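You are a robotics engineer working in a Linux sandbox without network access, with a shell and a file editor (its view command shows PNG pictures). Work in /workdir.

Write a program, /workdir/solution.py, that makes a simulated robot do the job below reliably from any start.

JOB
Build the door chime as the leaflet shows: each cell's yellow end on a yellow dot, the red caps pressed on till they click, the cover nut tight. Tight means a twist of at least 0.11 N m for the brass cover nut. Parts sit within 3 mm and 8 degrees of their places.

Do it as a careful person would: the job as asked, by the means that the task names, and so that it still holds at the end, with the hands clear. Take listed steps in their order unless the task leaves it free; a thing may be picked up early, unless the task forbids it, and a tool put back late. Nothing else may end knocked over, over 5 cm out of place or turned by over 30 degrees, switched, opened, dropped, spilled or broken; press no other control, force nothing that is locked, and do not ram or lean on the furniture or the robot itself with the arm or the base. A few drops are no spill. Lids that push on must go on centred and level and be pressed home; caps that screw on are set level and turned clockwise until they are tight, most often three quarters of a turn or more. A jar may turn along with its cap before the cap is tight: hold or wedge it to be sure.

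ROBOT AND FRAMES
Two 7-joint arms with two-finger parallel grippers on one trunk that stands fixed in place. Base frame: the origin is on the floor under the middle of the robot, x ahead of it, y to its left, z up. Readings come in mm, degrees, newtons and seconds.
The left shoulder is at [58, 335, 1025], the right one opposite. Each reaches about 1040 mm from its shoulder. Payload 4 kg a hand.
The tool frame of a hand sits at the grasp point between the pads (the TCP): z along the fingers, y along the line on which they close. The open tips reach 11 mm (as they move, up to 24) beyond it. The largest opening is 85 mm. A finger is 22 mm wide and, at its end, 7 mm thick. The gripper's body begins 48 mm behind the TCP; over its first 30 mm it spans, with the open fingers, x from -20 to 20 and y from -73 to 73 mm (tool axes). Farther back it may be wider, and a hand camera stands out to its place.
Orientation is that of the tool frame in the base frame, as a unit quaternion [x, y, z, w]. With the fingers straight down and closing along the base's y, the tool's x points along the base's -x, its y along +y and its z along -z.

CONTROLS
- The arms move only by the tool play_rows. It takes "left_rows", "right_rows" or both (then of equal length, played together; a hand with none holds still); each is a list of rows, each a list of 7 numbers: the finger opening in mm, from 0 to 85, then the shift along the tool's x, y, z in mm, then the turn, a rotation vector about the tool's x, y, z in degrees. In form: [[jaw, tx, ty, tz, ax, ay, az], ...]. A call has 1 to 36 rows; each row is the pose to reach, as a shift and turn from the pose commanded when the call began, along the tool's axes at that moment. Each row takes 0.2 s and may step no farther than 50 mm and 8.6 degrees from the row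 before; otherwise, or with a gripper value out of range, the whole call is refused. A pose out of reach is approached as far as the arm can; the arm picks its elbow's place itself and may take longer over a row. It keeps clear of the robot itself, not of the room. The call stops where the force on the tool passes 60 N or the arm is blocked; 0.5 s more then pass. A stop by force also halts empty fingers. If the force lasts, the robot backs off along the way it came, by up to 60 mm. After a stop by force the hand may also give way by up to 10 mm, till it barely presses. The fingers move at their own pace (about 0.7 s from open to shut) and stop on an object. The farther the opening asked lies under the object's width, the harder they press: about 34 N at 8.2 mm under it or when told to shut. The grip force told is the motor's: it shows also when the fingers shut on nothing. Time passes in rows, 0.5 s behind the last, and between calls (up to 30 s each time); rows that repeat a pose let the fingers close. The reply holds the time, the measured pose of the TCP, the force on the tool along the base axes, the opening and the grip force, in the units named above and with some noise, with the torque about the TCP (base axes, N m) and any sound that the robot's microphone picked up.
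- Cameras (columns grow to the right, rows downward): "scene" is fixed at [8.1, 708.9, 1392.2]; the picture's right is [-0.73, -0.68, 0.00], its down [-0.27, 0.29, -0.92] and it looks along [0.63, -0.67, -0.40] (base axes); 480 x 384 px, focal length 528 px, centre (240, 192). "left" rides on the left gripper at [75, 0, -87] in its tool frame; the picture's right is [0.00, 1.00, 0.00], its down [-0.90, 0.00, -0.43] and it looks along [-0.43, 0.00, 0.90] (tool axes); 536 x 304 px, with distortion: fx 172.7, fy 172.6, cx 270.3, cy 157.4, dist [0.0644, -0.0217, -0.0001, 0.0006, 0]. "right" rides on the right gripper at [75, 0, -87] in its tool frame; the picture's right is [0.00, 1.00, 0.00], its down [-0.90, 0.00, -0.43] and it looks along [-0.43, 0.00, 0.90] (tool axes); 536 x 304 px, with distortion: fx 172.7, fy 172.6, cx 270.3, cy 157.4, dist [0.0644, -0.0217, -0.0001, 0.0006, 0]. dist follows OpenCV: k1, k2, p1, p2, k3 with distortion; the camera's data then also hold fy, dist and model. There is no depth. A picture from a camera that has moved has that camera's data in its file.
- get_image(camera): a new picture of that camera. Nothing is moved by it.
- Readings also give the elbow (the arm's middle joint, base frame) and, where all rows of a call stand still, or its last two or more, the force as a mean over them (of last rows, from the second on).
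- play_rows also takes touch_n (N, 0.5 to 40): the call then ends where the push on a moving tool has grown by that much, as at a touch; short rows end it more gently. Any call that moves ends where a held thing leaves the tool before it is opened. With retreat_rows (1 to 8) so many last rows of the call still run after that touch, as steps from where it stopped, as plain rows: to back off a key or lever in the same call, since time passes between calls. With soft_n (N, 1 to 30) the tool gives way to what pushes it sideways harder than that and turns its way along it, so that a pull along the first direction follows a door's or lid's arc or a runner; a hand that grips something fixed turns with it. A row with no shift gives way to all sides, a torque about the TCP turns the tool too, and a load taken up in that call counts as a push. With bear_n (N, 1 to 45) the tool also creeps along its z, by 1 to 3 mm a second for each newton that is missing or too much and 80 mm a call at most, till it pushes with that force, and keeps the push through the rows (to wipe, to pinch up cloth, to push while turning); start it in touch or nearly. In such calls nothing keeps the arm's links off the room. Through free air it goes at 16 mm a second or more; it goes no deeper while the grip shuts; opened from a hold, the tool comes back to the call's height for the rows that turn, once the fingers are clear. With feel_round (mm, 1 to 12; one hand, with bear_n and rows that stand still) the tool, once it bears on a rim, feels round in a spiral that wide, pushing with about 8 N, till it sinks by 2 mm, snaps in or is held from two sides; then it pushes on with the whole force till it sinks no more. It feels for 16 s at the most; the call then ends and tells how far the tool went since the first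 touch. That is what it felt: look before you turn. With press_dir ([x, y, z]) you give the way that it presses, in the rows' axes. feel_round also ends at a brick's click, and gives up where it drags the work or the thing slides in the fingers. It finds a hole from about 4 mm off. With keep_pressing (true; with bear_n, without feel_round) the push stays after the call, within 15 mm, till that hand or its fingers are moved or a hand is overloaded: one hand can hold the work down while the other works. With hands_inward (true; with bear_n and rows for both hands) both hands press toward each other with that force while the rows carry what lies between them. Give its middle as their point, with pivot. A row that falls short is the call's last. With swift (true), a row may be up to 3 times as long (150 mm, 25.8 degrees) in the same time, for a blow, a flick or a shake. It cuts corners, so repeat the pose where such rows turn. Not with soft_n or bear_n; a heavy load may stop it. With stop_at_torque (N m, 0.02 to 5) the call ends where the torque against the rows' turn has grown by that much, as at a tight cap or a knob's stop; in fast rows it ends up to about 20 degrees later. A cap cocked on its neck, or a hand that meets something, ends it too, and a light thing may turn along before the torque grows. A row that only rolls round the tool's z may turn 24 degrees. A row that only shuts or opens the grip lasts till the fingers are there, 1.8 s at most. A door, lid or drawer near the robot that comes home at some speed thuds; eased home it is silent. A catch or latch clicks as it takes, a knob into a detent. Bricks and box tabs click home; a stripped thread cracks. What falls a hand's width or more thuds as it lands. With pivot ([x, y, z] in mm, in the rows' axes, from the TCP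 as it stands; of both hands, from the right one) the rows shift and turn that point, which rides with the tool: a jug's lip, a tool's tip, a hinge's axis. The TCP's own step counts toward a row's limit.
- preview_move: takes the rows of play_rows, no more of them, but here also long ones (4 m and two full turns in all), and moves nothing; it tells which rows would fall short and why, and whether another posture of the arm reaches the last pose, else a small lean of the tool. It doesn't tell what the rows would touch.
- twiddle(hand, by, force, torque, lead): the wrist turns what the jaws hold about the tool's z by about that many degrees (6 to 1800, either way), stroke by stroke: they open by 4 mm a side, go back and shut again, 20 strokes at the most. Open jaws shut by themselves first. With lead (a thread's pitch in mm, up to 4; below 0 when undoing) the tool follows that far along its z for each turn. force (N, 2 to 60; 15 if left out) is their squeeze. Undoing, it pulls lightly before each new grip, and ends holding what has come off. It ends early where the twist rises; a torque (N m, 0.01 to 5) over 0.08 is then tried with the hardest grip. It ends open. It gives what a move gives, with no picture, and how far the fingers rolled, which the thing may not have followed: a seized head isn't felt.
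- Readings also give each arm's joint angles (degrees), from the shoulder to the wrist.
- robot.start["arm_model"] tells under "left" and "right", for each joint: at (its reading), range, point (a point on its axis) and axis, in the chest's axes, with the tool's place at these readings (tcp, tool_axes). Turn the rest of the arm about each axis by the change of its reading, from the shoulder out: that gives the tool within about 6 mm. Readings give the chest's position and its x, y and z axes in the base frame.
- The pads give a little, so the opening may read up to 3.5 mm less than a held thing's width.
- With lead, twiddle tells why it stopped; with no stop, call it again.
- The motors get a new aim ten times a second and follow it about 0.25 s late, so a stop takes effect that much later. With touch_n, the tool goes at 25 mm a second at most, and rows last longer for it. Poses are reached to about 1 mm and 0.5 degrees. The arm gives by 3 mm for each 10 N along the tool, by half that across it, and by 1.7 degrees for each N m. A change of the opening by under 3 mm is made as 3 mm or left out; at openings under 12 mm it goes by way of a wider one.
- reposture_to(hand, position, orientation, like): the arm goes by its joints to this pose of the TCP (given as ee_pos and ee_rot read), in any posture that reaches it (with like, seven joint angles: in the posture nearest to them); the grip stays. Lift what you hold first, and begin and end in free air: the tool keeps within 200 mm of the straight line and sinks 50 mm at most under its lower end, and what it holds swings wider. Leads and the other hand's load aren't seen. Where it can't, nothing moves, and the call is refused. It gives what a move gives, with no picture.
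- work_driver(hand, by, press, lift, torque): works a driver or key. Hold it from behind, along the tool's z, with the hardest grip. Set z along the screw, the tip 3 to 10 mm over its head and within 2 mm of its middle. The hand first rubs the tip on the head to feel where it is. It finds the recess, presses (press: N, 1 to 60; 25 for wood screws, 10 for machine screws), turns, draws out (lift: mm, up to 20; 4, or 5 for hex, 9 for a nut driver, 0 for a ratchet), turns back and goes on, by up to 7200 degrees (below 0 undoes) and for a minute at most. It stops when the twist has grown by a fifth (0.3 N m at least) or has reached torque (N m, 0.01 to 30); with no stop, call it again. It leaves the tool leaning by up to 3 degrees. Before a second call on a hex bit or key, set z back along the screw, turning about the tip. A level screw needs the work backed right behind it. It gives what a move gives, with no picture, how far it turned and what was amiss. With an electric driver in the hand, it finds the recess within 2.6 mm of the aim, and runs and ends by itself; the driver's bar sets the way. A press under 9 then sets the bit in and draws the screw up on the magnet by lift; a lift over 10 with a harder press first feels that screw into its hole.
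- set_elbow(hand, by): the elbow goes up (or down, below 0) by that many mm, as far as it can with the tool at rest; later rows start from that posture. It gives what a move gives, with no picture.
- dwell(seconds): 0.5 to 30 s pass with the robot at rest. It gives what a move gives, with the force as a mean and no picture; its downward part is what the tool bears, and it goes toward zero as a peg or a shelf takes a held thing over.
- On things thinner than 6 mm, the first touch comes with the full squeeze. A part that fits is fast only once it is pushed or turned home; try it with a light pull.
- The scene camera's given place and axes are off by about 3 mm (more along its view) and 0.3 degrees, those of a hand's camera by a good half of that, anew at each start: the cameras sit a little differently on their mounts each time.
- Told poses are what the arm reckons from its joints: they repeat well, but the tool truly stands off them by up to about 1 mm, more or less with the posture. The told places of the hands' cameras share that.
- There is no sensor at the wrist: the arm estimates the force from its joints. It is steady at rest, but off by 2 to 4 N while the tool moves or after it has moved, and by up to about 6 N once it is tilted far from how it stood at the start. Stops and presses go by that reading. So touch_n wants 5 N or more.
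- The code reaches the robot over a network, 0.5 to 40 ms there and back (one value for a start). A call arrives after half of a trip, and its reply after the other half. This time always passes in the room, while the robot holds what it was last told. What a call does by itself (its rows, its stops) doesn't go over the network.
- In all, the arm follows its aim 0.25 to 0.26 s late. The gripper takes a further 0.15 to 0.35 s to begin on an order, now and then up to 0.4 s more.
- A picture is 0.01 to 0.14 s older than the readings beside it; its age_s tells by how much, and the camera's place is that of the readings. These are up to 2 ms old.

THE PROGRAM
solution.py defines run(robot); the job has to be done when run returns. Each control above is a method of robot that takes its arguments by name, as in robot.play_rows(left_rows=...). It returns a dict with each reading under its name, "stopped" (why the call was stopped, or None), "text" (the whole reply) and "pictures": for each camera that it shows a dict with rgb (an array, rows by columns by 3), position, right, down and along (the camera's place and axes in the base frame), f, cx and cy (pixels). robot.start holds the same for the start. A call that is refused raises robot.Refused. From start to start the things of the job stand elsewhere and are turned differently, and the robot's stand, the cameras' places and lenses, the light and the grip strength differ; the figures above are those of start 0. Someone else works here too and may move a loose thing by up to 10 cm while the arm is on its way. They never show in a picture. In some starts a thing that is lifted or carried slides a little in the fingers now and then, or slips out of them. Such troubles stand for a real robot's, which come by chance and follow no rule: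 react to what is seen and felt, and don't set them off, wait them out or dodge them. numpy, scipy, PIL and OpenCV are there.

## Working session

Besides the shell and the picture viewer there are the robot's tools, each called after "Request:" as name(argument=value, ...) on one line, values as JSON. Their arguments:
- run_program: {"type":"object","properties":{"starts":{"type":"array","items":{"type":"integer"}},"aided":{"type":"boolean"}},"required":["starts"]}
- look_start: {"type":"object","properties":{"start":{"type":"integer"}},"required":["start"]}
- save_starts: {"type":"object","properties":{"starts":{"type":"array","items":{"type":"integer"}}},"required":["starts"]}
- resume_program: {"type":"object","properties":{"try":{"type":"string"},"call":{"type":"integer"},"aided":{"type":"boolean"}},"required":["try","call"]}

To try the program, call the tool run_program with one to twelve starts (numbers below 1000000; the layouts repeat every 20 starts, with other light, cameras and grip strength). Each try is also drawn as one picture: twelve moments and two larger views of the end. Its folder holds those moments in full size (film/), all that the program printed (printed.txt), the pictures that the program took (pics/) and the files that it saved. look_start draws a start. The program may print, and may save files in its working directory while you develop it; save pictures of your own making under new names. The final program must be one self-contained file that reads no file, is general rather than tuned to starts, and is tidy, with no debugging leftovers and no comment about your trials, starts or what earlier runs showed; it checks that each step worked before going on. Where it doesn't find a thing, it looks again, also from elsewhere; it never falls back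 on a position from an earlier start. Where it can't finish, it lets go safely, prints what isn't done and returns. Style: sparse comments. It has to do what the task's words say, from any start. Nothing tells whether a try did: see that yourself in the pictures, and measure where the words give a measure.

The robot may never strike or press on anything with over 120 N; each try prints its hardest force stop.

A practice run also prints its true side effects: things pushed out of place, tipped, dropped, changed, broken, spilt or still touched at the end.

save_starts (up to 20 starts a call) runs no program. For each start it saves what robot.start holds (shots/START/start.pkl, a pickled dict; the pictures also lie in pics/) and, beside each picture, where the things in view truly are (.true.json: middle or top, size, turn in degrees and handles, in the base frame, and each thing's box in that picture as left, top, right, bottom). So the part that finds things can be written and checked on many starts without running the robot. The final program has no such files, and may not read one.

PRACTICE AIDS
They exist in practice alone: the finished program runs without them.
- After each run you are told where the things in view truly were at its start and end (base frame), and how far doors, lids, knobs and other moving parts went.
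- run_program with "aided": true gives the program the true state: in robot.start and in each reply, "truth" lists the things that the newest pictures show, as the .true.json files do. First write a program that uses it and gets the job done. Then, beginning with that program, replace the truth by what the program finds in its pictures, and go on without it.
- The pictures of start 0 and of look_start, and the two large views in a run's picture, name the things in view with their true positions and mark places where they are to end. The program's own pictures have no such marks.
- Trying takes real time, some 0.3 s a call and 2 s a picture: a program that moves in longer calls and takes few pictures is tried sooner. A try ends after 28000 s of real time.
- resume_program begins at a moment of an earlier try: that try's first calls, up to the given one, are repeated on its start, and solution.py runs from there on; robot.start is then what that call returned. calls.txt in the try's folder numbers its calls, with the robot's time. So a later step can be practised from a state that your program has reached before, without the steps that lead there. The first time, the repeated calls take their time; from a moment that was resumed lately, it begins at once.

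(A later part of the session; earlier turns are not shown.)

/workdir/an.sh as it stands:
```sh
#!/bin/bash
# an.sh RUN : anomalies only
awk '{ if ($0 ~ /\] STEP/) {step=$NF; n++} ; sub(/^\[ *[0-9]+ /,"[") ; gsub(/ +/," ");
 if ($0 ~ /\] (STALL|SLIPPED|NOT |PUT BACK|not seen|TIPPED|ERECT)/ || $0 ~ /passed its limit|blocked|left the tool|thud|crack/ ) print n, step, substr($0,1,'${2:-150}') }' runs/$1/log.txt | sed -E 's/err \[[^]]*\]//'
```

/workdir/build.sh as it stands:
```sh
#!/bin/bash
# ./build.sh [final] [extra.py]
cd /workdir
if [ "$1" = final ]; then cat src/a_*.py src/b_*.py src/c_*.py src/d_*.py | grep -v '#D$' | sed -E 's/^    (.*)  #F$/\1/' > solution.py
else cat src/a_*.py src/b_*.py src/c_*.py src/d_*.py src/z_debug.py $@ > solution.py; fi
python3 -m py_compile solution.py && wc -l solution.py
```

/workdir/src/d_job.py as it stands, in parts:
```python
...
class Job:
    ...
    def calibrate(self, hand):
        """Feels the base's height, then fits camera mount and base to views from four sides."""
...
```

```bash
cd /workdir; f() { sed -E 's/^\[ *[0-9]+ (c[0-9]+)\] /\1 /; s/ +/ /g; s/err \[[^]]*\] //' | cut -c1-${1:-260}; }; head -52 runs/019_start12/log.txt | grep -v " view " | f 170; echo ...; grep -E "PRESSED|held|DOWN|STALL|chime|twist" runs/019_start12/log.txt | tail -22 | f 250
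```

```text
c370 joints [173.6 -48. 103.2 82.1 46.4 85.9 110.4] [ 6.8 -8.6 -1.2 99.9 -0.5 88.5 111.9]
c370 STEP caps
c370 plan cap left 19.02 [-381.84 184.26 -0. ] [ 0. 1.67 26.21 -3.14 -3.14 -89.96]
c371 l at [-40.24 -45.59 77.1 ] yaw 1 tilt 0.4 F [1.01 1.49 1.3 ] gap 0.0 22.7 j 175 -45 109 82 42 83 114 spl 169 FOLLOW 
c372 l at [-250.9 -88.86 208.4 ] yaw 24 tilt 0.3 F [ 0.7 -0.21 0.5 ] gap 0.0 23.1 j 129 -28 90 86 27 94 118 spl 154 {'touch_n': 20} 
c373 l at [-251. -88.45 208.1 ] yaw 24 tilt 0.1 F [-0.2 -0.6 2.2] gap 0.0 22.3 j 3 9 -8 84 1 87 146 spl 9 FOLLOW 
c374 l at [-343.52 6.21 130.2 ] yaw -167 tilt 3.1 F [1.5 0.29 1.8 ] gap 24.0 0.0 j 8 25 20 78 -9 82 -1 spl -36 
c375 l at [-384.55 184.06 56.5 ] yaw -90 tilt 4.0 F [0.41 1.2 2.4 ] gap 24.0 0.0 j 1 54 31 40 -29 92 -72 spl -52 
c376 seen [-1.14 -1.44 0. 0. -0. -0. ] [0.9615384615384616]
c377 l at [-382.36 182.64 39.3 ] yaw -90 tilt 4.0 F [-0.7 0.51 0.9 ] gap 24.0 0.1 j 2 54 31 43 -29 89 -71 spl -55 
c378 l at [-381.86 183.64 24.9 ] yaw -90 tilt 4.0 F [-0.29 0.7 3.7 ] gap 24.0 0.0 j 2 54 31 45 -29 87 -70 spl -57 {'touch_n': 7} 
c379 l at [-382.05 183.74 25.3 ] yaw -90 tilt 4.0 F [ 0.4 -0.5 4.1] gap 14.0 21.4 j 2 54 31 45 -29 87 -70 spl -57 
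c380 l at [-382.96 183.44 35.9 ] yaw -90 tilt 4.0 F [-0.09 0.7 0. ] gap 14.0 21.1 j 2 54 31 43 -29 88 -71 spl -55 
c381 l at [-143.01 42.96 99.5 ] yaw 101 tilt 1.5 F [ 0.2 -0.6 0.7] gap 14.0 21.0 j 17 33 -4 69 4 79 58 spl 13 
c382 l at [ -0.34 39.28 100.5 ] yaw 0 tilt 0.2 F [-0.01 -1.2 2. ] gap 14.0 20.8 j 20 44 -28 53 19 87 137 spl 61 
c383 chime [-0.17 0.03 -0.05] 0.98 173 [0.08 0.07 0.03] -0.01
c383 held [-0.73 0.22 -0. -0. -0. -0. ] 0.79 15 [0.19 0.25 0. 0. 0. 0. ] True
c384 l at [ 40.88 -46.16 72.6 ] yaw 0 tilt 4.1 F [1.9 0.29 1.8 ] gap 14.0 20.8 j 27 36 -27 74 19 72 125 spl 67 
c385 l at [ 40.18 -45.15 68.9 ] yaw 0 tilt 4.0 F [ 1.79 -1.01 0.9 ] gap 14.0 20.5 j 27 36 -27 74 19 72 125 spl 68 
c386 l at [ 39.38 -45.75 66.7 ] yaw 0 tilt 4.0 F [0.91 0.69 2.2 ] gap 14.0 20.7 j 27 36 -27 74 19 71 125 spl 67 
c387 l at [ 40.08 -45.15 64.8 ] yaw 0 tilt 4.0 F [0.7 0.09 1.5 ] gap 14.0 21.1 j 27 36 -27 74 19 71 125 spl 68 
c388 l at [ 40.29 -44.35 54.5 ] yaw 0 tilt 4.1 F [0.31 1.9 4.3 ] gap 14.0 21.0 j 27 37 -26 75 20 70 125 spl 68 {'touch_n': 14} 
c388 DOWN cap 0 [ 0.07 1.05 -0.6 ] [ 1.9 -0.3 4.3]
c389 l at [ 40.29 -44.35 54.5 ] yaw 0 tilt 4.1 F [0.31 1.9 4.1 ] gap 14.0 20.7 j 27 37 -26 75 20 70 125 spl 68 
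c390 l at [ 40.19 -44.65 53.1 ] yaw 0 tilt 4.1 F [0.2 0.3 0.9] gap 18.4 0.0 j 27 37 -26 75 20 69 124 spl 68 
c391 l at [ 40.19 -44.55 79.5 ] yaw 0 tilt 4.1 F [-0.8 0.51 0.3 ] gap 18.4 0.0 j 27 35 -27 72 19 73 125 spl 66 
c392 l at [ 40.49 -44.65 79.5 ] yaw 0 tilt 4.1 F [-0.1 0.5 0.6] gap 18.1 0.0 j 33 34 -16 72 12 72 130 spl 40 FOLLOW 
c393 l at [ 39.78 -45.45 80.4 ] yaw 0 tilt 0.1 F [-1.79 0.71 1.1 ] gap 0.0 21.7 j 31 36 -17 68 10 77 132 spl 42 
c394 l at [ 40.18 -45.05 65.6 ] yaw 0 tilt 0.1 F [1.01 1.59 3.5 ] gap 0.0 19.1 j 31 37 -17 70 10 75 132 spl 43 {'touch_n': 8} stopped in row 10 (left hand): TOUCH
c394 PRESSED cap 0 1.6 [ 1.6 -1. 3.5] 0
c395 l at [ 40.29 -44.85 65.2 ] yaw 0 tilt 0.2 F [-1.1 0.11 11.4 ] gap 0.0 18.7 j 31 37 -17 70 10 74 132 spl 44 
c395 PRESSED cap 6 1.2 [ 0.1 1.1 11.4] 0
c396 l at [ 40.08 -45.05 63.9 ] yaw 0 tilt 0.4 F [-2.21 -0.98 18.7 ] gap 0.0 19.3 j 31 36 -17 71 10 74 132 spl 44 heard: snap
c396 PRESSED cap 12 -0.1 [-1. 2.2 18.7] 1
c397 l at [ 40.28 -45.25 81.7 ] yaw 1 tilt 0.2 F [1. 0.49 0.6 ] gap 0.0 21.6 j 31 36 -17 68 10 77 132 spl 43 
c397 STEP cover
c397 plan cover right 31.03 [241.06 200.65 -0. ] [-5. 0. 64.72 0. 0. 0. ]
c398 l at [-431.98 -119.79 199. ] yaw 49 tilt 0.3 F [-0.9 0.61 1.8 ] gap 0.0 21.7 j -17 6 4 89 -1 85 152 spl -1 
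c399 r at [ -0.54 39.9 100.2 ] yaw 0 tilt 0.3 F [-0.4 -0.1 -0.5] gap 0.0 22.2 j 28 46 -17 46 12 89 139 spl 37 
c400 chime [-0.49 -0.28 0.05] 0.99 156 [0.08 0.07 0.03] 0.3
c401 r at [236.86 199.54 96.9 ] yaw -90 tilt 2.5 F [ 0.5 -0.4 1.1] gap 34.0 0.0 j 10 56 3 25 -2 97 81 spl -0 
c402 seen [-0.13 1.46 0. 0. 0. 0.1 ] [0.9599499374217773]
c403 r at [236.67 201.04 79.7 ] yaw -90 tilt 1.6 F [0.01 0.9 0. ] gap 34.0 0.1 j 10 57 3 25 -3 96 81 spl 1 
c404 r at [236.48 201.95 64.9 ] yaw -90 tilt 1.2 F [ 0.2 -0.4 0. ] gap 34.0 0.1 j 10 58 3 27 -2 94 81 spl 1 {'touch_n': 7} 
c405 r at [236.48 201.95 65.1 ] yaw -90 tilt 1.2 F [ 0.6 -0.21 -0.1 ] gap 24.0 24.4 j 10 58 3 27 -2 94 81 spl -0 
c406 r at [236.48 202.15 77. ] yaw -90 tilt 1.4 F [ 0.91 1.49 -0.5 ] gap 24.0 24.6 j 10 58 3 24 -2 97 81 spl 1 
c407 r at [ -4.58 -1.18 129. ] yaw -89 tilt 1.2 F [ 0.2 -0. 0. ] gap 24.0 24.5 j 38 38 1 54 -0 87 54 spl 2 
...
c383 chime [-0.17 0.03 -0.05] 0.98 173 [0.08 0.07 0.03] -0.01
c383 held [-0.73 0.22 -0. -0. -0. -0. ] 0.79 15 [0.19 0.25 0. 0. 0. 0. ] True
c388 DOWN cap 0 [ 0.07 1.05 -0.6 ] [ 1.9 -0.3 4.3]
c394 PRESSED cap 0 1.6 [ 1.6 -1. 3.5] 0
c395 PRESSED cap 6 1.2 [ 0.1 1.1 11.4] 0
c396 PRESSED cap 12 -0.1 [-1. 2.2 18.7] 1
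c400 chime [-0.49 -0.28 0.05] 0.99 156 [0.08 0.07 0.03] 0.3
c408 held [ 0.19 -0.29 0.13 -0.42 0.06 0.36] 0.95 854 [0.06 0.06 0.07 0.07 0.09 0.02] False
c413 DOWN cover 0 [0.11 0.63 0.03] [ 0.7 -3.4 6.1]
c418 PRESSED cover 0 -0.0 [ 0.7 -1.6 2.5] 0
c428 chime [-0.97 0.25 -0.08] 0.94 1257 [0.02 0.03 0.02] 0.09
c428 held [ 0.27 0.29 0. -0. -0. 0. ] 0.64 30 [0.14 0.16 0. 0. 0. 0. ] True
c433 DOWN nut 0 [ 0.51 -0. -0.5 ] [ 0.9 -1.7 2.1]
c438 PRESSED nut 0 0.4 [-0.7 -0.5 1.8] 0
c441 chime [-0.47 0.31 -0.07] 0.94 937 [0.02 0.04 0.02] 0.09
c451 chime [ 0.13 -0.41 -0.01] 0.93 937 [0.02 0.04 0.02] 0.09
c461 chime [ 0.13 -0.07 0.01] 0.93 928 [0.02 0.04 0.02] 0.09
c471 chime [0.1 0.17 0.01] 0.93 930 [0.02 0.04 0.02] 0.09
c477 r at [58.4 -1.44 78.3 ] yaw -39 tilt 0.4 F [0.8 0.7 0.9] gap 34.8 0.0 j 16 39 -32 69 20 78 95 spl 79 FOLLOW fingers rolled: 27.0 | strokes: 2 | stopped: the twist at the wrist rose to the torque asked for
c481 PRESSED nut 0 1.1 [ 1.5 -1.1 2.6] 0
c484 chime [-0.29 -0.34 -0.01] 0.9 991 [0.02 0.04 0.02] 0.08
```

```bash
cd /workdir
./build.sh; rm -rf src_020; cp -r src src_020
```

```text
1276 solution.py
```

Request:
run_program(starts=[20,21,22,23,24,25,26,27,28,29,30,31])

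```text
start 20: the program ran to its end; ended at 900 s after 487 calls; force stops 0; side effects: none; picture: runs/020_start20/film.png
truly, at the start (base frame, mm): rubber grommet middle [520.0, 269.0, 910.0], turned 10.0 degrees; green chime cell middle [626.0, 267.0, 917.0], turned -90.0 degrees; rubber grommet middle [568.0, 309.0, 910.0], turned -64.0 degrees; green chime cell middle [626.0, 222.0, 917.0], turned -90.0 degrees; rubber grommet middle [482.0, 90.0, 910.0], turned 18.0 degrees; green chime cell middle [626.0, 177.0, 917.0], turned -90.0 degrees; rubber grommet middle [481.0, 35.0, 910.0], turned 32.0 degrees; green chime cell middle [626.0, 133.0, 917.0], turned -90.0 degrees; long tone bar middle [592.0, -294.0, 919.0], turned -103.0 degrees; short tone bar middle [542.0, -282.0, 919.0], turned -103.0 degrees; blue cell clamp middle [495.0, -272.0, 921.0], turned -103.0 degrees; striker coil middle [663.0, -235.0, 920.0], turned -175.0 degrees; brown chime cover middle [783.0, -275.0, 930.0], turned -90.0 degrees; red push cap middle [690.0, 348.0, 911.0], turned -69.0 degrees; red push cap middle [466.0, -29.0, 911.0], turned 54.0 degrees; red push cap middle [496.0, 203.0, 911.0], turned 36.0 degrees
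truly, at the end (base frame, mm): green chime cell middle [576.0, -44.0, 923.0], turned 90.0 degrees; green chime cell middle [576.0, 12.0, 923.0], turned 90.0 degrees; green chime cell middle [576.0, -16.0, 923.0], turned -90.0 degrees; green chime cell middle [575.0, 40.0, 923.0], turned -90.0 degrees; long tone bar middle [620.0, -32.0, 931.0], turned -90.0 degrees; short tone bar middle [530.0, -31.0, 931.0], turned -90.0 degrees; blue cell clamp middle [576.0, -1.0, 935.0], turned -90.0 degrees; striker coil middle [575.0, -122.0, 928.0], turned 90.0 degrees; brown chime cover middle [575.0, -32.0, 938.0], turned -90.0 degrees; red push cap middle [530.0, -71.0, 939.0], turned 36.0 degrees; red push cap middle [620.0, 24.0, 939.0], turned 53.0 degrees; red push cap middle [620.0, -88.0, 939.0], turned 35.0 degrees; red push cap middle [530.0, 9.0, 939.0], turned 30.0 degrees; brass cover nut middle [575.0, -90.0, 959.0], turned 28.0 degrees; brass latch bolt middle [518.0, 390.0, 919.0], turned -90.0 degrees; steel thumb nut middle [518.0, 449.0, 912.0], turned -90.0 degrees
The chime is built.

start 21: the program ran to its end; ended at 877 s after 483 calls; force stops 0; side effects: none; picture: runs/020_start21/film.png
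truly, at the start (base frame, mm): rubber grommet middle [442.0, 126.0, 910.0], turned -56.0 degrees; green chime cell middle [519.0, 209.0, 917.0], turned -91.0 degrees; rubber grommet middle [368.0, 5.0, 910.0], turned -29.0 degrees; green chime cell middle [518.0, 164.0, 917.0], turned -91.0 degrees; rubber grommet middle [386.0, 96.0, 910.0], turned 101.0 degrees; green chime cell middle [518.0, 119.0, 917.0], turned -91.0 degrees; rubber grommet middle [379.0, 158.0, 910.0], turned 21.0 degrees; green chime cell middle [517.0, 74.0, 917.0], turned -91.0 degrees; long tone bar middle [496.0, -344.0, 919.0], turned -94.0 degrees; short tone bar middle [445.0, -341.0, 919.0], turned -94.0 degrees; blue cell clamp middle [397.0, -338.0, 921.0], turned -94.0 degrees; striker coil middle [559.0, -252.0, 920.0], turned 41.0 degrees; brown chime cover middle [683.0, -333.0, 930.0], turned -89.0 degrees; red push cap middle [384.0, -31.0, 911.0], turned -37.0 degrees; red push cap middle [486.0, 272.0, 911.0], turned -145.0 degrees; red push cap middle [457.0, 77.0, 911.0], turned -60.0 degrees
truly, at the end (base frame, mm): green chime cell middle [473.0, -95.0, 923.0], turned 90.0 degrees; green chime cell middle [473.0, -39.0, 923.0], turned 90.0 degrees; green chime cell middle [472.0, -11.0, 923.0], turned -90.0 degrees; green chime cell middle [473.0, -67.0, 923.0], turned -90.0 degrees; long tone bar middle [517.0, -83.0, 931.0], turned -89.0 degrees; short tone bar middle [428.0, -83.0, 931.0], turned -89.0 degrees; blue cell clamp middle [473.0, -54.0, 935.0], turned -90.0 degrees; striker coil middle [473.0, -173.0, 928.0], turned 90.0 degrees; brown chime cover middle [472.0, -84.0, 938.0], turned -89.0 degrees; red push cap middle [517.0, -27.0, 939.0], turned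 -36.0 degrees; red push cap middle [428.0, -123.0, 939.0], turned -160.0 degrees; red push cap middle [518.0, -139.0, 939.0], turned -59.0 degrees; red push cap middle [427.0, -43.0, 939.0], turned -142.0 degrees; brass cover nut middle [473.0, -141.0, 959.0], turned 54.0 degrees; brass latch bolt middle [418.0, 340.0, 919.0], turned -90.0 degrees; bar rest middle [446.0, -341.0, 911.0], turned -94.0 degrees
The chime is built.

start 22: the program ran to its end; ended at 866 s after 465 calls; force stops 0; side effects: none; picture: runs/020_start22/film.png
truly, at the start (base frame, mm): rubber grommet middle [408.0, 123.0, 910.0], turned 49.0 degrees; green chime cell middle [476.0, 204.0, 917.0], turned -80.0 degrees; rubber grommet middle [441.0, 258.0, 910.0], turned 112.0 degrees; green chime cell middle [484.0, 159.0, 917.0], turned -80.0 degrees; rubber grommet middle [367.0, -54.0, 910.0], turned -108.0 degrees; green chime cell middle [492.0, 115.0, 917.0], turned -80.0 degrees; rubber grommet middle [384.0, -174.0, 910.0], turned -119.0 degrees; green chime cell middle [500.0, 71.0, 917.0], turned -80.0 degrees; long tone bar middle [517.0, -323.0, 919.0], turned -85.0 degrees; short tone bar middle [466.0, -327.0, 919.0], turned -85.0 degrees; blue cell clamp middle [418.0, -331.0, 921.0], turned -85.0 degrees; striker coil middle [569.0, -354.0, 920.0], turned -4.0 degrees; brown chime cover middle [676.0, -343.0, 930.0], turned -84.0 degrees; red push cap middle [574.0, 292.0, 911.0], turned -98.0 degrees; red push cap middle [387.0, 39.0, 911.0], turned -4.0 degrees; red push cap middle [409.0, 160.0, 911.0], turned 31.0 degrees
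truly, at the end (base frame, mm): green chime cell middle [475.0, -97.0, 923.0], turned 90.0 degrees; green chime cell middle [475.0, -41.0, 923.0], turned 90.0 degrees; green chime cell middle [475.0, -13.0, 923.0], turned -90.0 degrees; green chime cell middle [474.0, -69.0, 923.0], turned -90.0 degrees; long tone bar middle [519.0, -85.0, 931.0], turned -90.0 degrees; short tone bar middle [429.0, -84.0, 931.0], turned -90.0 degrees; blue cell clamp middle [475.0, -54.0, 935.0], turned -90.0 degrees; striker coil middle [474.0, -175.0, 928.0], turned 90.0 degrees; brown chime cover middle [474.0, -85.0, 938.0], turned -90.0 degrees; red push cap middle [429.0, -124.0, 939.0], turned -126.0 degrees; red push cap middle [519.0, -29.0, 939.0], turned -13.0 degrees; red push cap middle [519.0, -141.0, 939.0], turned 31.0 degrees; red push cap middle [429.0, -44.0, 939.0], turned -21.0 degrees; brass cover nut middle [474.0, -142.0, 959.0], turned -146.0 degrees; brass latch bolt middle [418.0, 340.0, 919.0], turned -90.0 degrees; steel thumb nut middle [418.0, 399.0, 912.0], turned -90.0 degrees
The chime is built.

start 23: the program ran to its end; ended at 857 s after 471 calls; force stops 0; side effects: none; picture: runs/020_start23/film.png
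truly, at the start (base frame, mm): rubber grommet middle [369.0, 26.0, 910.0], turned -118.0 degrees; green chime cell middle [526.0, 217.0, 917.0], turned -90.0 degrees; rubber grommet middle [442.0, 216.0, 910.0], turned -164.0 degrees; green chime cell middle [526.0, 172.0, 917.0], turned -90.0 degrees; rubber grommet middle [484.0, 272.0, 910.0], turned -141.0 degrees; green chime cell middle [526.0, 127.0, 917.0], turned -90.0 degrees; rubber grommet middle [384.0, 75.0, 910.0], turned -35.0 degrees; green chime cell middle [526.0, 82.0, 917.0], turned -90.0 degrees; long tone bar middle [489.0, -328.0, 919.0], turned -97.0 degrees; short tone bar middle [438.0, -322.0, 919.0], turned -97.0 degrees; blue cell clamp middle [390.0, -317.0, 921.0], turned -97.0 degrees; striker coil middle [559.0, -274.0, 920.0], turned 98.0 degrees; brown chime cover middle [674.0, -335.0, 930.0], turned -89.0 degrees; red push cap middle [415.0, 154.0, 911.0], turned 124.0 degrees; red push cap middle [382.0, 144.0, 911.0], turned 11.0 degrees; red push cap middle [427.0, 69.0, 911.0], turned -139.0 degrees
truly, at the end (base frame, mm): green chime cell middle [475.0, -66.0, 923.0], turned -90.0 degrees; green chime cell middle [475.0, -11.0, 923.0], turned -90.0 degrees; green chime cell middle [476.0, -95.0, 923.0], turned 90.0 degrees; green chime cell middle [476.0, -39.0, 923.0], turned 90.0 degrees; long tone bar middle [520.0, -83.0, 931.0], turned -91.0 degrees; short tone bar middle [430.0, -82.0, 931.0], turned -90.0 degrees; blue cell clamp middle [475.0, -52.0, 935.0], turned -90.0 degrees; striker coil middle [475.0, -173.0, 928.0], turned 89.0 degrees; brown chime cover middle [476.0, -82.0, 938.0], turned -90.0 degrees; red push cap middle [430.0, -122.0, 939.0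], turned 122.0 degrees; red push cap middle [430.0, -42.0, 939.0], turned 11.0 degrees; red push cap middle [520.0, -139.0, 939.0], turned -140.0 degrees; red push cap middle [520.0, -27.0, 939.0], turned 50.0 degrees; brass cover nut middle [475.0, -141.0, 959.0], turned -175.0 degrees; brass latch bolt middle [418.0, 340.0, 919.0], turned -90.0 degrees; steel thumb nut middle [418.0, 399.0, 912.0], turned -90.0 degrees
The chime is built.

start 24: the program ran to its end; ended at 890 s after 501 calls; force stops 0; side effects: none; picture: runs/020_start24/film.png
truly, at the start (base frame, mm): rubber grommet middle [389.0, 36.0, 910.0], turned -134.0 degrees; green chime cell middle [499.0, 176.0, 917.0], turned -82.0 degrees; rubber grommet middle [383.0, -75.0, 910.0], turned 28.0 degrees; green chime cell middle [505.0, 131.0, 917.0], turned -82.0 degrees; rubber grommet middle [434.0, 68.0, 910.0], turned 109.0 degrees; green chime cell middle [512.0, 87.0, 917.0], turned -82.0 degrees; rubber grommet middle [433.0, 18.0, 910.0], turned -75.0 degrees; green chime cell middle [518.0, 42.0, 917.0], turned -82.0 degrees; long tone bar middle [506.0, -388.0, 919.0], turned -103.0 degrees; short tone bar middle [456.0, -376.0, 919.0], turned -103.0 degrees; blue cell clamp middle [409.0, -365.0, 921.0], turned -103.0 degrees; striker coil middle [580.0, -357.0, 920.0], turned -3.0 degrees; brown chime cover middle [685.0, -389.0, 930.0], turned -89.0 degrees; red push cap middle [403.0, 151.0, 911.0], turned 163.0 degrees; red push cap middle [547.0, 230.0, 911.0], turned 142.0 degrees; red push cap middle [411.0, 220.0, 911.0], turned -17.0 degrees
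truly, at the end (base frame, mm): green chime cell middle [475.0, -90.0, 923.0], turned 89.0 degrees; green chime cell middle [474.0, -145.0, 923.0], turned 89.0 degrees; green chime cell middle [473.0, -118.0, 923.0], turned -91.0 degrees; green chime cell middle [474.0, -62.0, 923.0], turned -91.0 degrees; long tone bar middle [519.0, -134.0, 931.0], turned -91.0 degrees; short tone bar middle [429.0, -133.0, 931.0], turned -91.0 degrees; blue cell clamp middle [474.0, -103.0, 935.0], turned -91.0 degrees; striker coil middle [473.0, -223.0, 928.0], turned 89.0 degrees; brown chime cover middle [473.0, -133.0, 938.0], turned -91.0 degrees; red push cap middle [518.0, -190.0, 939.0], turned 163.0 degrees; red push cap middle [429.0, -93.0, 939.0], turned 142.0 degrees; red push cap middle [428.0, -173.0, 939.0], turned -19.0 degrees; red push cap middle [519.0, -78.0, 939.0], turned 63.0 degrees; brass cover nut middle [473.0, -191.0, 959.0], turned 53.0 degrees; brass latch bolt middle [418.0, 290.0, 919.0], turned -90.0 degrees; bar rest middle [456.0, -376.0, 911.0], turned -103.0 degrees
truly, parts that move: guide book drawer slides from 0 (shut) to 275 (open) mm: 0 at the start, 0 to 0 on the way, 0 at the end
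The chime is built.

start 25: the program ran to its end; ended at 868 s after 473 calls; force stops 0; side effects: none; picture: runs/020_start25/film.png
truly, at the start (base frame, mm): rubber grommet middle [371.0, 249.0, 910.0], turned -113.0 degrees; green chime cell middle [476.0, 217.0, 917.0], turned -90.0 degrees; rubber grommet middle [328.0, -148.0, 910.0], turned 48.0 degrees; green chime cell middle [476.0, 172.0, 917.0], turned -90.0 degrees; rubber grommet middle [397.0, 79.0, 910.0], turned -170.0 degrees; green chime cell middle [476.0, 127.0, 917.0], turned -90.0 degrees; rubber grommet middle [343.0, 62.0, 910.0], turned 178.0 degrees; green chime cell middle [476.0, 82.0, 917.0], turned -90.0 degrees; long tone bar middle [452.0, -333.0, 919.0], turned -85.0 degrees; short tone bar middle [401.0, -338.0, 919.0], turned -85.0 degrees; blue cell clamp middle [353.0, -342.0, 921.0], turned -85.0 degrees; striker coil middle [515.0, -272.0, 920.0], turned -167.0 degrees; brown chime cover middle [633.0, -325.0, 930.0], turned -90.0 degrees; red push cap middle [379.0, 185.0, 911.0], turned 94.0 degrees; red push cap middle [337.0, 278.0, 911.0], turned 169.0 degrees; red push cap middle [327.0, -224.0, 911.0], turned 5.0 degrees
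truly, at the end (base frame, mm): green chime cell middle [422.0, -35.0, 923.0], turned 90.0 degrees; green chime cell middle [421.0, -63.0, 923.0], turned -90.0 degrees; green chime cell middle [421.0, -7.0, 923.0], turned -90.0 degrees; green chime cell middle [421.0, -91.0, 923.0], turned 90.0 degrees; long tone bar middle [466.0, -78.0, 931.0], turned -90.0 degrees; short tone bar middle [376.0, -78.0, 931.0], turned -90.0 degrees; blue cell clamp middle [421.0, -49.0, 935.0], turned -90.0 degrees; striker coil middle [421.0, -168.0, 928.0], turned -90.0 degrees; brown chime cover middle [420.0, -79.0, 938.0], turned -90.0 degrees; red push cap middle [376.0, -39.0, 939.0], turned 94.0 degrees; red push cap middle [376.0, -119.0, 939.0], turned 169.0 degrees; red push cap middle [466.0, -23.0, 939.0], turned 4.0 degrees; red push cap middle [466.0, -135.0, 939.0], turned 160.0 degrees; brass cover nut middle [421.0, -137.0, 959.0], turned 89.0 degrees; brass latch bolt middle [368.0, 340.0, 919.0], turned -90.0 degrees; black lock cover middle [453.0, 390.0, 920.0], turned -90.0 degrees
The chime is built.

start 26: the program ran to its end; ended at 856 s after 468 calls; force stops 0; side effects: none; picture: runs/020_start26/film.png
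truly, at the start (base frame, mm): rubber grommet middle [325.0, 128.0, 910.0], turned 131.0 degrees; green chime cell middle [453.0, 317.0, 917.0], turned -84.0 degrees; rubber grommet middle [333.0, -96.0, 910.0], turned -36.0 degrees; green chime cell middle [458.0, 272.0, 917.0], turned -84.0 degrees; green chime cell middle [463.0, 227.0, 917.0], turned -84.0 degrees; rubber grommet middle [344.0, 342.0, 910.0], turned 20.0 degrees; green chime cell middle [468.0, 183.0, 917.0], turned -84.0 degrees; long tone bar middle [477.0, -242.0, 919.0], turned -88.0 degrees; short tone bar middle [426.0, -244.0, 919.0], turned -88.0 degrees; blue cell clamp middle [378.0, -246.0, 921.0], turned -88.0 degrees; striker coil middle [520.0, -225.0, 920.0], turned 0.0 degrees; brown chime cover middle [620.0, -217.0, 930.0], turned -86.0 degrees; red push cap middle [358.0, 408.0, 911.0], turned -149.0 degrees; red push cap middle [342.0, 184.0, 911.0], turned 159.0 degrees; red push cap middle [429.0, 378.0, 911.0], turned 84.0 degrees; red push cap middle [398.0, 246.0, 911.0], turned -175.0 degrees
truly, at the end (base frame, mm): green chime cell middle [422.0, 7.0, 923.0], turned 91.0 degrees; green chime cell middle [421.0, 35.0, 923.0], turned -89.0 degrees; green chime cell middle [420.0, 91.0, 923.0], turned -89.0 degrees; green chime cell middle [421.0, 63.0, 923.0], turned 91.0 degrees; long tone bar middle [466.0, 20.0, 931.0], turned -89.0 degrees; short tone bar middle [376.0, 19.0, 931.0], turned -89.0 degrees; blue cell clamp middle [420.0, 50.0, 935.0], turned -89.0 degrees; striker coil middle [422.0, -71.0, 928.0], turned 91.0 degrees; brown chime cover middle [421.0, 19.0, 938.0], turned -89.0 degrees; red push cap middle [376.0, 59.0, 939.0], turned -177.0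 degrees; red push cap middle [467.0, -36.0, 939.0], turned 159.0 degrees; red push cap middle [377.0, -21.0, 939.0], turned 55.0 degrees; red push cap middle [465.0, 76.0, 939.0], turned -174.0 degrees; brass cover nut middle [422.0, -38.0, 959.0], turned 7.0 degrees; brass latch bolt middle [368.0, 440.0, 919.0], turned -90.0 degrees; black lock cover middle [453.0, 490.0, 920.0], turned -90.0 degrees
The chime is built.

start 27: the program ran to its end; ended at 897 s after 484 calls; force stops 0; side effects: none; picture: runs/020_start27/film.png
truly, at the start (base frame, mm): rubber grommet middle [680.0, 399.0, 910.0], turned 91.0 degrees; green chime cell middle [576.0, 317.0, 917.0], turned -90.0 degrees; rubber grommet middle [609.0, 371.0, 910.0], turned 14.0 degrees; green chime cell middle [576.0, 272.0, 917.0], turned -90.0 degrees; rubber grommet middle [428.0, 1.0, 910.0], turned 174.0 degrees; green chime cell middle [576.0, 227.0, 917.0], turned -90.0 degrees; rubber grommet middle [527.0, 368.0, 910.0], turned -160.0 degrees; green chime cell middle [576.0, 182.0, 917.0], turned -90.0 degrees; long tone bar middle [543.0, -215.0, 919.0], turned -96.0 degrees; short tone bar middle [492.0, -210.0, 919.0], turned -96.0 degrees; blue cell clamp middle [444.0, -206.0, 921.0], turned -96.0 degrees; striker coil middle [600.0, -275.0, 920.0], turned -5.0 degrees; brown chime cover middle [733.0, -225.0, 930.0], turned -90.0 degrees; red push cap middle [507.0, 244.0, 911.0], turned 133.0 degrees; red push cap middle [437.0, 285.0, 911.0], turned 131.0 degrees; red push cap middle [620.0, 429.0, 911.0], turned 155.0 degrees
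truly, at the end (base frame, mm): green chime cell middle [521.0, 5.0, 923.0], turned 90.0 degrees; green chime cell middle [521.0, 33.0, 923.0], turned -90.0 degrees; green chime cell middle [520.0, 89.0, 923.0], turned -90.0 degrees; green chime cell middle [520.0, 61.0, 923.0], turned 91.0 degrees; long tone bar middle [565.0, 17.0, 931.0], turned -90.0 degrees; short tone bar middle [475.0, 17.0, 931.0], turned -90.0 degrees; blue cell clamp middle [520.0, 47.0, 935.0], turned -90.0 degrees; striker coil middle [521.0, -73.0, 928.0], turned 90.0 degrees; brown chime cover middle [520.0, 17.0, 938.0], turned -90.0 degrees; red push cap middle [565.0, -39.0, 939.0], turned 134.0 degrees; red push cap middle [475.0, 57.0, 939.0], turned 117.0 degrees; red push cap middle [475.0, -23.0, 939.0], turned 125.0 degrees; red push cap middle [565.0, 73.0, 939.0], turned -20.0 degrees; brass cover nut middle [520.0, -41.0, 959.0], turned -161.0 degrees; brass latch bolt middle [468.0, 440.0, 919.0], turned -90.0 degrees; steel thumb nut middle [468.0, 499.0, 912.0], turned -90.0 degrees
The chime is built.

start 28: the program ran to its end; ended at 898 s after 492 calls; force stops 0; side effects: none; picture: runs/020_start28/film.png
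truly, at the start (base frame, mm): rubber grommet middle [416.0, 278.0, 910.0], turned -44.0 degrees; green chime cell middle [576.0, 267.0, 917.0], turned -90.0 degrees; rubber grommet middle [432.0, -23.0, 910.0], turned -25.0 degrees; green chime cell middle [576.0, 222.0, 917.0], turned -90.0 degrees; rubber grommet middle [515.0, 336.0, 910.0], turned 2.0 degrees; green chime cell middle [576.0, 177.0, 917.0], turned -90.0 degrees; rubber grommet middle [439.0, 121.0, 910.0], turned -169.0 degrees; green chime cell middle [576.0, 132.0, 917.0], turned -90.0 degrees; long tone bar middle [564.0, -299.0, 919.0], turned -90.0 degrees; short tone bar middle [513.0, -299.0, 919.0], turned -90.0 degrees; blue cell clamp middle [465.0, -300.0, 921.0], turned -90.0 degrees; striker coil middle [623.0, -256.0, 920.0], turned 143.0 degrees; brown chime cover middle [734.0, -271.0, 930.0], turned -90.0 degrees; red push cap middle [509.0, 171.0, 911.0], turned 37.0 degrees; red push cap middle [484.0, 335.0, 911.0], turned 19.0 degrees; red push cap middle [431.0, 89.0, 911.0], turned 102.0 degrees
truly, at the end (base frame, mm): green chime cell middle [523.0, -45.0, 923.0], turned 90.0 degrees; green chime cell middle [523.0, -17.0, 923.0], turned -90.0 degrees; green chime cell middle [523.0, 11.0, 923.0], turned 90.0 degrees; green chime cell middle [523.0, 39.0, 923.0], turned -90.0 degrees; long tone bar middle [568.0, -33.0, 931.0], turned -90.0 degrees; short tone bar middle [478.0, -33.0, 931.0], turned -90.0 degrees; blue cell clamp middle [523.0, -3.0, 935.0], turned -90.0 degrees; striker coil middle [522.0, -123.0, 928.0], turned 90.0 degrees; brown chime cover middle [522.0, -33.0, 938.0], turned -90.0 degrees; red push cap middle [568.0, -89.0, 939.0], turned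 37.0 degrees; red push cap middle [478.0, 7.0, 939.0], turned 4.0 degrees; red push cap middle [568.0, 23.0, 939.0], turned 102.0 degrees; red push cap middle [478.0, -73.0, 939.0], turned 10.0 degrees; brass cover nut middle [523.0, -91.0, 959.0], turned -38.0 degrees; brass latch bolt middle [468.0, 390.0, 919.0], turned -90.0 degrees; steel thumb nut middle [468.0, 449.0, 912.0], turned -90.0 degrees
The chime is built.

start 29: the program ran to its end; ended at 83 s after 42 calls; force stops 0; side effects: none; picture: runs/020_start29/film.png
truly, at the start (base frame, mm): rubber grommet middle [413.0, 91.0, 910.0], turned 77.0 degrees; green chime cell middle [471.0, 156.0, 917.0], turned -86.0 degrees; rubber grommet middle [379.0, 84.0, 910.0], turned -112.0 degrees; green chime cell middle [475.0, 111.0, 917.0], turned -86.0 degrees; rubber grommet middle [333.0, -93.0, 910.0], turned 102.0 degrees; green chime cell middle [478.0, 66.0, 917.0], turned -86.0 degrees; rubber grommet middle [415.0, 29.0, 910.0], turned 12.0 degrees; green chime cell middle [481.0, 22.0, 917.0], turned -86.0 degrees; long tone bar middle [443.0, -389.0, 919.0], turned -92.0 degrees; short tone bar middle [392.0, -387.0, 919.0], turned -92.0 degrees; blue cell clamp middle [344.0, -386.0, 921.0], turned -92.0 degrees; striker coil middle [506.0, -311.0, 920.0], turned 74.0 degrees; brown chime cover middle [637.0, -378.0, 930.0], turned -91.0 degrees; red push cap middle [398.0, 240.0, 911.0], turned 3.0 degrees; red push cap middle [310.0, 13.0, 911.0], turned 106.0 degrees; red push cap middle [368.0, 177.0, 911.0], turned -160.0 degrees
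truly, at the end (base frame, mm): rubber grommet middle [413.0, 91.0, 910.0], turned 77.0 degrees; green chime cell middle [471.0, 156.0, 917.0], turned -86.0 degrees; rubber grommet middle [379.0, 84.0, 910.0], turned -112.0 degrees; green chime cell middle [475.0, 111.0, 917.0], turned -86.0 degrees; green chime cell middle [478.0, 66.0, 917.0], turned -86.0 degrees; rubber grommet middle [415.0, 29.0, 910.0], turned 12.0 degrees; green chime cell middle [481.0, 22.0, 917.0], turned -86.0 degrees; long tone bar middle [443.0, -389.0, 919.0], turned -92.0 degrees; short tone bar middle [392.0, -387.0, 919.0], turned -92.0 degrees; blue cell clamp middle [344.0, -386.0, 921.0], turned -92.0 degrees; striker coil middle [506.0, -311.0, 920.0], turned 74.0 degrees; brown chime cover middle [637.0, -378.0, 930.0], turned -91.0 degrees; red push cap middle [398.0, 240.0, 911.0], turned 3.0 degrees; red push cap middle [310.0, 13.0, 911.0], turned 106.0 degrees; red push cap middle [368.0, 177.0, 911.0], turned -160.0 degrees; red push cap middle [372.0, 15.0, 911.0], turned -43.0 degrees
Stopped: the chime's base could not be measured. Not done: all steps.

start 30: the program ran to its end; ended at 942 s after 502 calls; force stops 0; side effects: none; picture: runs/020_start30/film.png
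truly, at the start (base frame, mm): rubber grommet middle [500.0, 172.0, 910.0], turned 26.0 degrees; green chime cell middle [564.0, 295.0, 917.0], turned -86.0 degrees; rubber grommet middle [660.0, 356.0, 910.0], turned -59.0 degrees; green chime cell middle [567.0, 250.0, 917.0], turned -86.0 degrees; rubber grommet middle [452.0, 318.0, 910.0], turned -78.0 degrees; green chime cell middle [571.0, 205.0, 917.0], turned -86.0 degrees; rubber grommet middle [507.0, 307.0, 910.0], turned 108.0 degrees; green chime cell middle [574.0, 160.0, 917.0], turned -86.0 degrees; long tone bar middle [547.0, -270.0, 919.0], turned -86.0 degrees; short tone bar middle [496.0, -274.0, 919.0], turned -86.0 degrees; blue cell clamp middle [448.0, -277.0, 921.0], turned -86.0 degrees; striker coil middle [619.0, -249.0, 920.0], turned 35.0 degrees; brown chime cover middle [733.0, -275.0, 930.0], turned -90.0 degrees; red push cap middle [484.0, 266.0, 911.0], turned 41.0 degrees; red push cap middle [426.0, 67.0, 911.0], turned 76.0 degrees; red push cap middle [652.0, 314.0, 911.0], turned -161.0 degrees
truly, at the end (base frame, mm): green chime cell middle [525.0, -42.0, 923.0], turned 90.0 degrees; green chime cell middle [524.0, 42.0, 923.0], turned -90.0 degrees; green chime cell middle [525.0, 14.0, 923.0], turned 90.0 degrees; green chime cell middle [524.0, -14.0, 924.0], turned -90.0 degrees; long tone bar middle [570.0, -30.0, 931.0], turned -90.0 degrees; short tone bar middle [480.0, -30.0, 931.0], turned -90.0 degrees; blue cell clamp middle [524.0, 0.0, 936.0], turned -90.0 degrees; striker coil middle [525.0, -120.0, 928.0], turned 90.0 degrees; brown chime cover middle [524.0, -30.0, 938.0], turned -90.0 degrees; red push cap middle [479.0, 10.0, 939.0], turned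 41.0 degrees; red push cap middle [569.0, 26.0, 939.0], turned 76.0 degrees; red push cap middle [479.0, -70.0, 939.0], turned -70.0 degrees; red push cap middle [569.0, -86.0, 939.0], turned -157.0 degrees; brass cover nut middle [524.0, -88.0, 959.0], turned 55.0 degrees; brass latch bolt middle [468.0, 390.0, 919.0], turned -90.0 degrees; steel thumb nut middle [468.0, 449.0, 912.0], turned -90.0 degrees
The chime is built.

start 31: the program ran to its end; ended at 872 s after 486 calls; force stops 0; side effects: none; picture: runs/020_start31/film.png
truly, at the start (base frame, mm): rubber grommet middle [451.0, 228.0, 910.0], turned 153.0 degrees; green chime cell middle [521.0, 253.0, 917.0], turned -89.0 degrees; rubber grommet middle [467.0, 68.0, 910.0], turned -175.0 degrees; green chime cell middle [522.0, 208.0, 917.0], turned -89.0 degrees; rubber grommet middle [432.0, 148.0, 910.0], turned -123.0 degrees; green chime cell middle [523.0, 163.0, 917.0], turned -89.0 degrees; rubber grommet middle [396.0, 115.0, 910.0], turned -51.0 degrees; green chime cell middle [524.0, 118.0, 917.0], turned -89.0 degrees; long tone bar middle [487.0, -347.0, 919.0], turned -95.0 degrees; short tone bar middle [437.0, -342.0, 919.0], turned -95.0 degrees; blue cell clamp middle [389.0, -338.0, 921.0], turned -95.0 degrees; striker coil middle [570.0, -273.0, 920.0], turned -123.0 degrees; brown chime cover middle [684.0, -337.0, 930.0], turned -89.0 degrees; red push cap middle [423.0, 64.0, 911.0], turned 159.0 degrees; red push cap middle [372.0, 271.0, 911.0], turned -27.0 degrees; red push cap middle [357.0, 22.0, 911.0], turned -86.0 degrees
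truly, at the end (base frame, mm): green chime cell middle [473.0, -10.0, 923.0], turned -90.0 degrees; green chime cell middle [474.0, -94.0, 923.0], turned 90.0 degrees; green chime cell middle [474.0, -38.0, 923.0], turned 90.0 degrees; green chime cell middle [473.0, -66.0, 923.0], turned -90.0 degrees; long tone bar middle [519.0, -82.0, 931.0], turned -90.0 degrees; short tone bar middle [428.0, -82.0, 931.0], turned -90.0 degrees; blue cell clamp middle [473.0, -52.0, 935.0], turned -90.0 degrees; striker coil middle [473.0, -172.0, 928.0], turned -90.0 degrees; brown chime cover middle [473.0, -82.0, 938.0], turned -90.0 degrees; red push cap middle [518.0, -26.0, 939.0], turned 159.0 degrees; red push cap middle [428.0, -122.0, 939.0], turned -38.0 degrees; red push cap middle [518.0, -138.0, 939.0], turned -86.0 degrees; red push cap middle [428.0, -42.0, 939.0], turned -116.0 degrees; brass cover nut middle [473.0, -140.0, 959.0], turned 44.0 degrees; brass latch bolt middle [418.0, 340.0, 919.0], turned -90.0 degrees; bar rest middle [438.0, -342.0, 911.0], turned -95.0 degrees
truly, parts that move: guide book drawer slides from 0 (shut) to 275 (open) mm: 0 at the start, 0 to 0 on the way, 0 at the end
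The chime is built.
```

```bash
cd /workdir
for s in 20 21 22 23 24 25 26 27 28 30 31; do echo == $s; ./an.sh 020_start$s 120 | head -14; done; f() { sed -E 's/^\[ *[0-9]+ (c[0-9]+)\] /\1 /; s/ +/ /g; s/err \[[^]]*\] //' | cut -c1-${1:-260}; }; grep -v " view " runs/020_start29/log.txt | f 170 | head -34
```

```text
== 20
== 21
== 22
== 23
== 24
6 coil [c164] PUT BACK coil
6 coil [c176] PUT BACK coil
6 coil [c188] PUT BACK coil
== 25
6 coil [c170] STALL coil 0 [0.05 0.27 5.9 ] [-1.6 -2.9 4. ]
7 grommets [c191] STALL grommet 0 [ 0.18 0.5 19.9 ] [-0.4 -1.9 1.2]
9 grommets [c231] STALL grommet 0 [ 0.59 1.07 17.7 ] [-1.6 -2.7 -0.1]
== 26
8 grommets [c204] STALL grommet 0 [ 0.92 0.81 17.1 ] [-0.1 -0.6 -4.4]
== 27
10 grommets [c259] STALL grommet 0 [ 0.67 -0.03 20.2 ] [-1. 1.2 0.2]
== 28
16 caps [c361] not seen
17 cover [c401] r at [236.29 186.3 137.7 ] yaw -90 tilt 6.3  F [ 0.62 2.09 -0.7 ] gap 14.8 0.1 j 10 47 14
17 cover [c401] SLIPPED cover
== 30
6 coil [c169] PUT BACK coil
6 coil [c186] STALL coil 0 [ 0.12 -0.18 5. ] [-1.1 -0.6 -1.1]
7 grommets [c201] l at [-206.04 -21.25 37. ] yaw -0 tilt 0.2  F [-1.29 0.81 -1.1 ] gap 9.2 0.1 j 7 28 -19 91 10
7 grommets [c201] SLIPPED grommet
== 31
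6 coil [c163] PUT BACK coil
c1 l at [ 399.5 400.2 1105.9] yaw 41 tilt 0.1 F [-1.1 0. -0.5] gap 85.1 0.0 j -7 4 6 91 -0 85 152 spl -2 
c2 r at [ 349.5 -299.5 1213.7] yaw -0 tilt 0.0 F [1.2 0.3 0. ] gap 85.1 0.0 j 85 -10 65 79 9 105 162 spl 63 FOLLOW 
c3 r at [ 399.4 -69.8 1114. ] yaw -0 tilt 0.1 F [ 1.4 0.1 -0.2] gap 85.1 0.0 j 79 23 65 77 -20 93 163 spl -105 
c5 r at [-29.71 0.3 55.54] yaw -0 tilt 0.0 F [-0.5 0.8 -0.1] gap 0.0 19.1 j 62 24 43 98 -18 65 166 spl -84 
c6 r at [-30.11 0.79 30.54] yaw -0 tilt 0.0 F [-0.6 0.8 1.2] gap 0.0 16.5 j 58 25 38 100 -17 61 165 spl -77 {'touch_n': 7} stopped in row 4 (right hand): TOUCH
c7 r at [30.19 -0.16 95.94] yaw -5 tilt 0.2 F [ 0.1 0.5 -0.1] gap 85.1 0.1 j 57 17 42 98 -12 69 164 spl -63 
c9 r at [29.79 -0.06 95.54] yaw -95 tilt 0.1 F [0.1 0.6 0.3] gap 85.1 0.0 j 70 22 64 99 -21 72 84 spl -114 
c11 r at [29.69 -0.36 95.24] yaw 175 tilt 0.0 F [-0.3 1.8 -0.3] gap 85.1 0.0 j 78 36 89 99 -37 82 11 spl -201 
c13 r at [29.89 0.14 95.54] yaw 85 tilt 0.1 F [ 0.5 -0.1 0. ] gap 85.1 0.0 j 76 54 108 99 -51 99 -62 spl -260 
c14 mount right [-0.91 -1.39 6.1 0.04 -0.11 -0.06] [ 423.31 -135.69 904.91 0. 0. -89.89] [0.9767441860465116, 0.9925373134328358, 0.9591836734693877, 0.9563758389261745]
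c15 r at [-26.7 -13.7 161.14] yaw -110 tilt 0.2 F [-0.7 0.7 0.3] gap 85.1 0.0 j 80 24 71 87 -22 85 61 spl -123 
c16 r at [-63.89 -22.93 206.04] yaw 0 tilt 0.1 F [-0.6 1.2 -0.2] gap 85.1 0.1 j 67 18 43 76 -12 90 155 spl -61 
c18 r at [-30.25 0.17 54.2 ] yaw 0 tilt 0.1 F [-1.2 0.7 -0.3] gap 0.0 21.0 j 61 24 41 98 -17 65 165 spl -79 
c19 r at [-29.85 0.17 29.8 ] yaw 0 tilt 0.1 F [-0.7 1.2 2.3] gap 0.0 16.2 j 59 25 38 100 -17 61 165 spl -77 {'touch_n': 7} stopped in row 4 (right hand): TOUCH
c20 r at [29.84 -0.59 95. ] yaw -5 tilt 0.1 F [-1.5 0.5 1.1] gap 84.8 0.1 j 57 17 43 98 -12 69 164 spl -64 
c22 r at [29.95 0.21 94.7 ] yaw -95 tilt 0.2 F [-0.1 1.6 -0.5] gap 84.8 0.0 j 70 22 64 99 -21 72 84 spl -115 
c24 r at [29.65 0.01 94.7 ] yaw 175 tilt 0.1 F [0. 0.7 0.4] gap 84.8 0.1 j 79 36 89 99 -37 82 11 spl -201 
c26 r at [29.75 0.01 94.6 ] yaw 85 tilt 0.3 F [-1. 1.3 0.1] gap 84.8 0.1 j 76 54 109 99 -51 99 -62 spl -261 
c27 mount right [-1.2 -1.23 6.2 0.06 -0.05 -0.01] [ 423.3 -135.75 904.91 0. 0. -89.93] [0.973421926910299, 0.9813432835820896, 0.9556313993174061, 0.9530201342281879]
c28 r at [-26.27 -12.73 161.1 ] yaw -110 tilt 0.3 F [-0.4 0.9 0.6] gap 84.8 0.1 j 80 24 71 87 -22 86 62 spl -123 
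c29 r at [-63.98 -22.5 204.6 ] yaw -0 tilt 0.1 F [-1.1 0.6 0.9] gap 84.8 0.0 j 66 18 42 76 -12 90 154 spl -59 
c31 r at [-30.09 -0.01 54.97] yaw -0 tilt 0.0 F [-1.3 0.3 0.5] gap 0.0 20.5 j 61 24 42 98 -17 65 166 spl -81 
c32 r at [-29.48 -0.51 30.07] yaw -0 tilt 0.0 F [-0.6 0.4 1. ] gap 0.0 15.6 j 58 25 37 100 -17 60 165 spl -75 {'touch_n': 7} stopped in row 4 (right hand): TOUCH
c33 r at [30.01 0.14 95.27] yaw -5 tilt 0.3 F [-0.3 1.4 -0.1] gap 85.1 0.1 j 56 17 41 98 -12 70 164 spl -62 
c35 r at [29.71 0.04 94.47] yaw -95 tilt 0.2 F [ 0.3 0.8 -0.2] gap 85.1 0.1 j 70 22 63 99 -21 72 83 spl -112 
c37 r at [29.91 0.54 95.27] yaw 175 tilt 0.3 F [-1.1 0.8 0.2] gap 85.1 0.1 j 79 36 88 99 -36 81 11 spl -197 
c39 r at [29.71 0.44 95.07] yaw 85 tilt 0.0 F [-1.6 0.4 0.8] gap 85.1 0.1 j 76 54 108 99 -51 99 -63 spl -260 
c40 mount right [-0.82 -0.91 6.28 0.11 -0.11 -0.03] [ 423.3 -135.77 904.91 0. 0. -89.94] [0.9735973597359736, 0.9888059701492538, 0.952054794520548, 0.9630872483221476]
c41 r at [158.93 -17.46 183.97] yaw -108 tilt 0.1 F [ 0.2 1. -0.6] gap 85.1 0.1 j 64 7 67 94 -7 83 75 spl -48 
c42 r at [195.33 -21.64 195.37] yaw -60 tilt 0.2 F [-1.8 1.3 -0.6] gap 85.1 0.1 j 54 4 60 93 -4 85 126 spl -31 
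```

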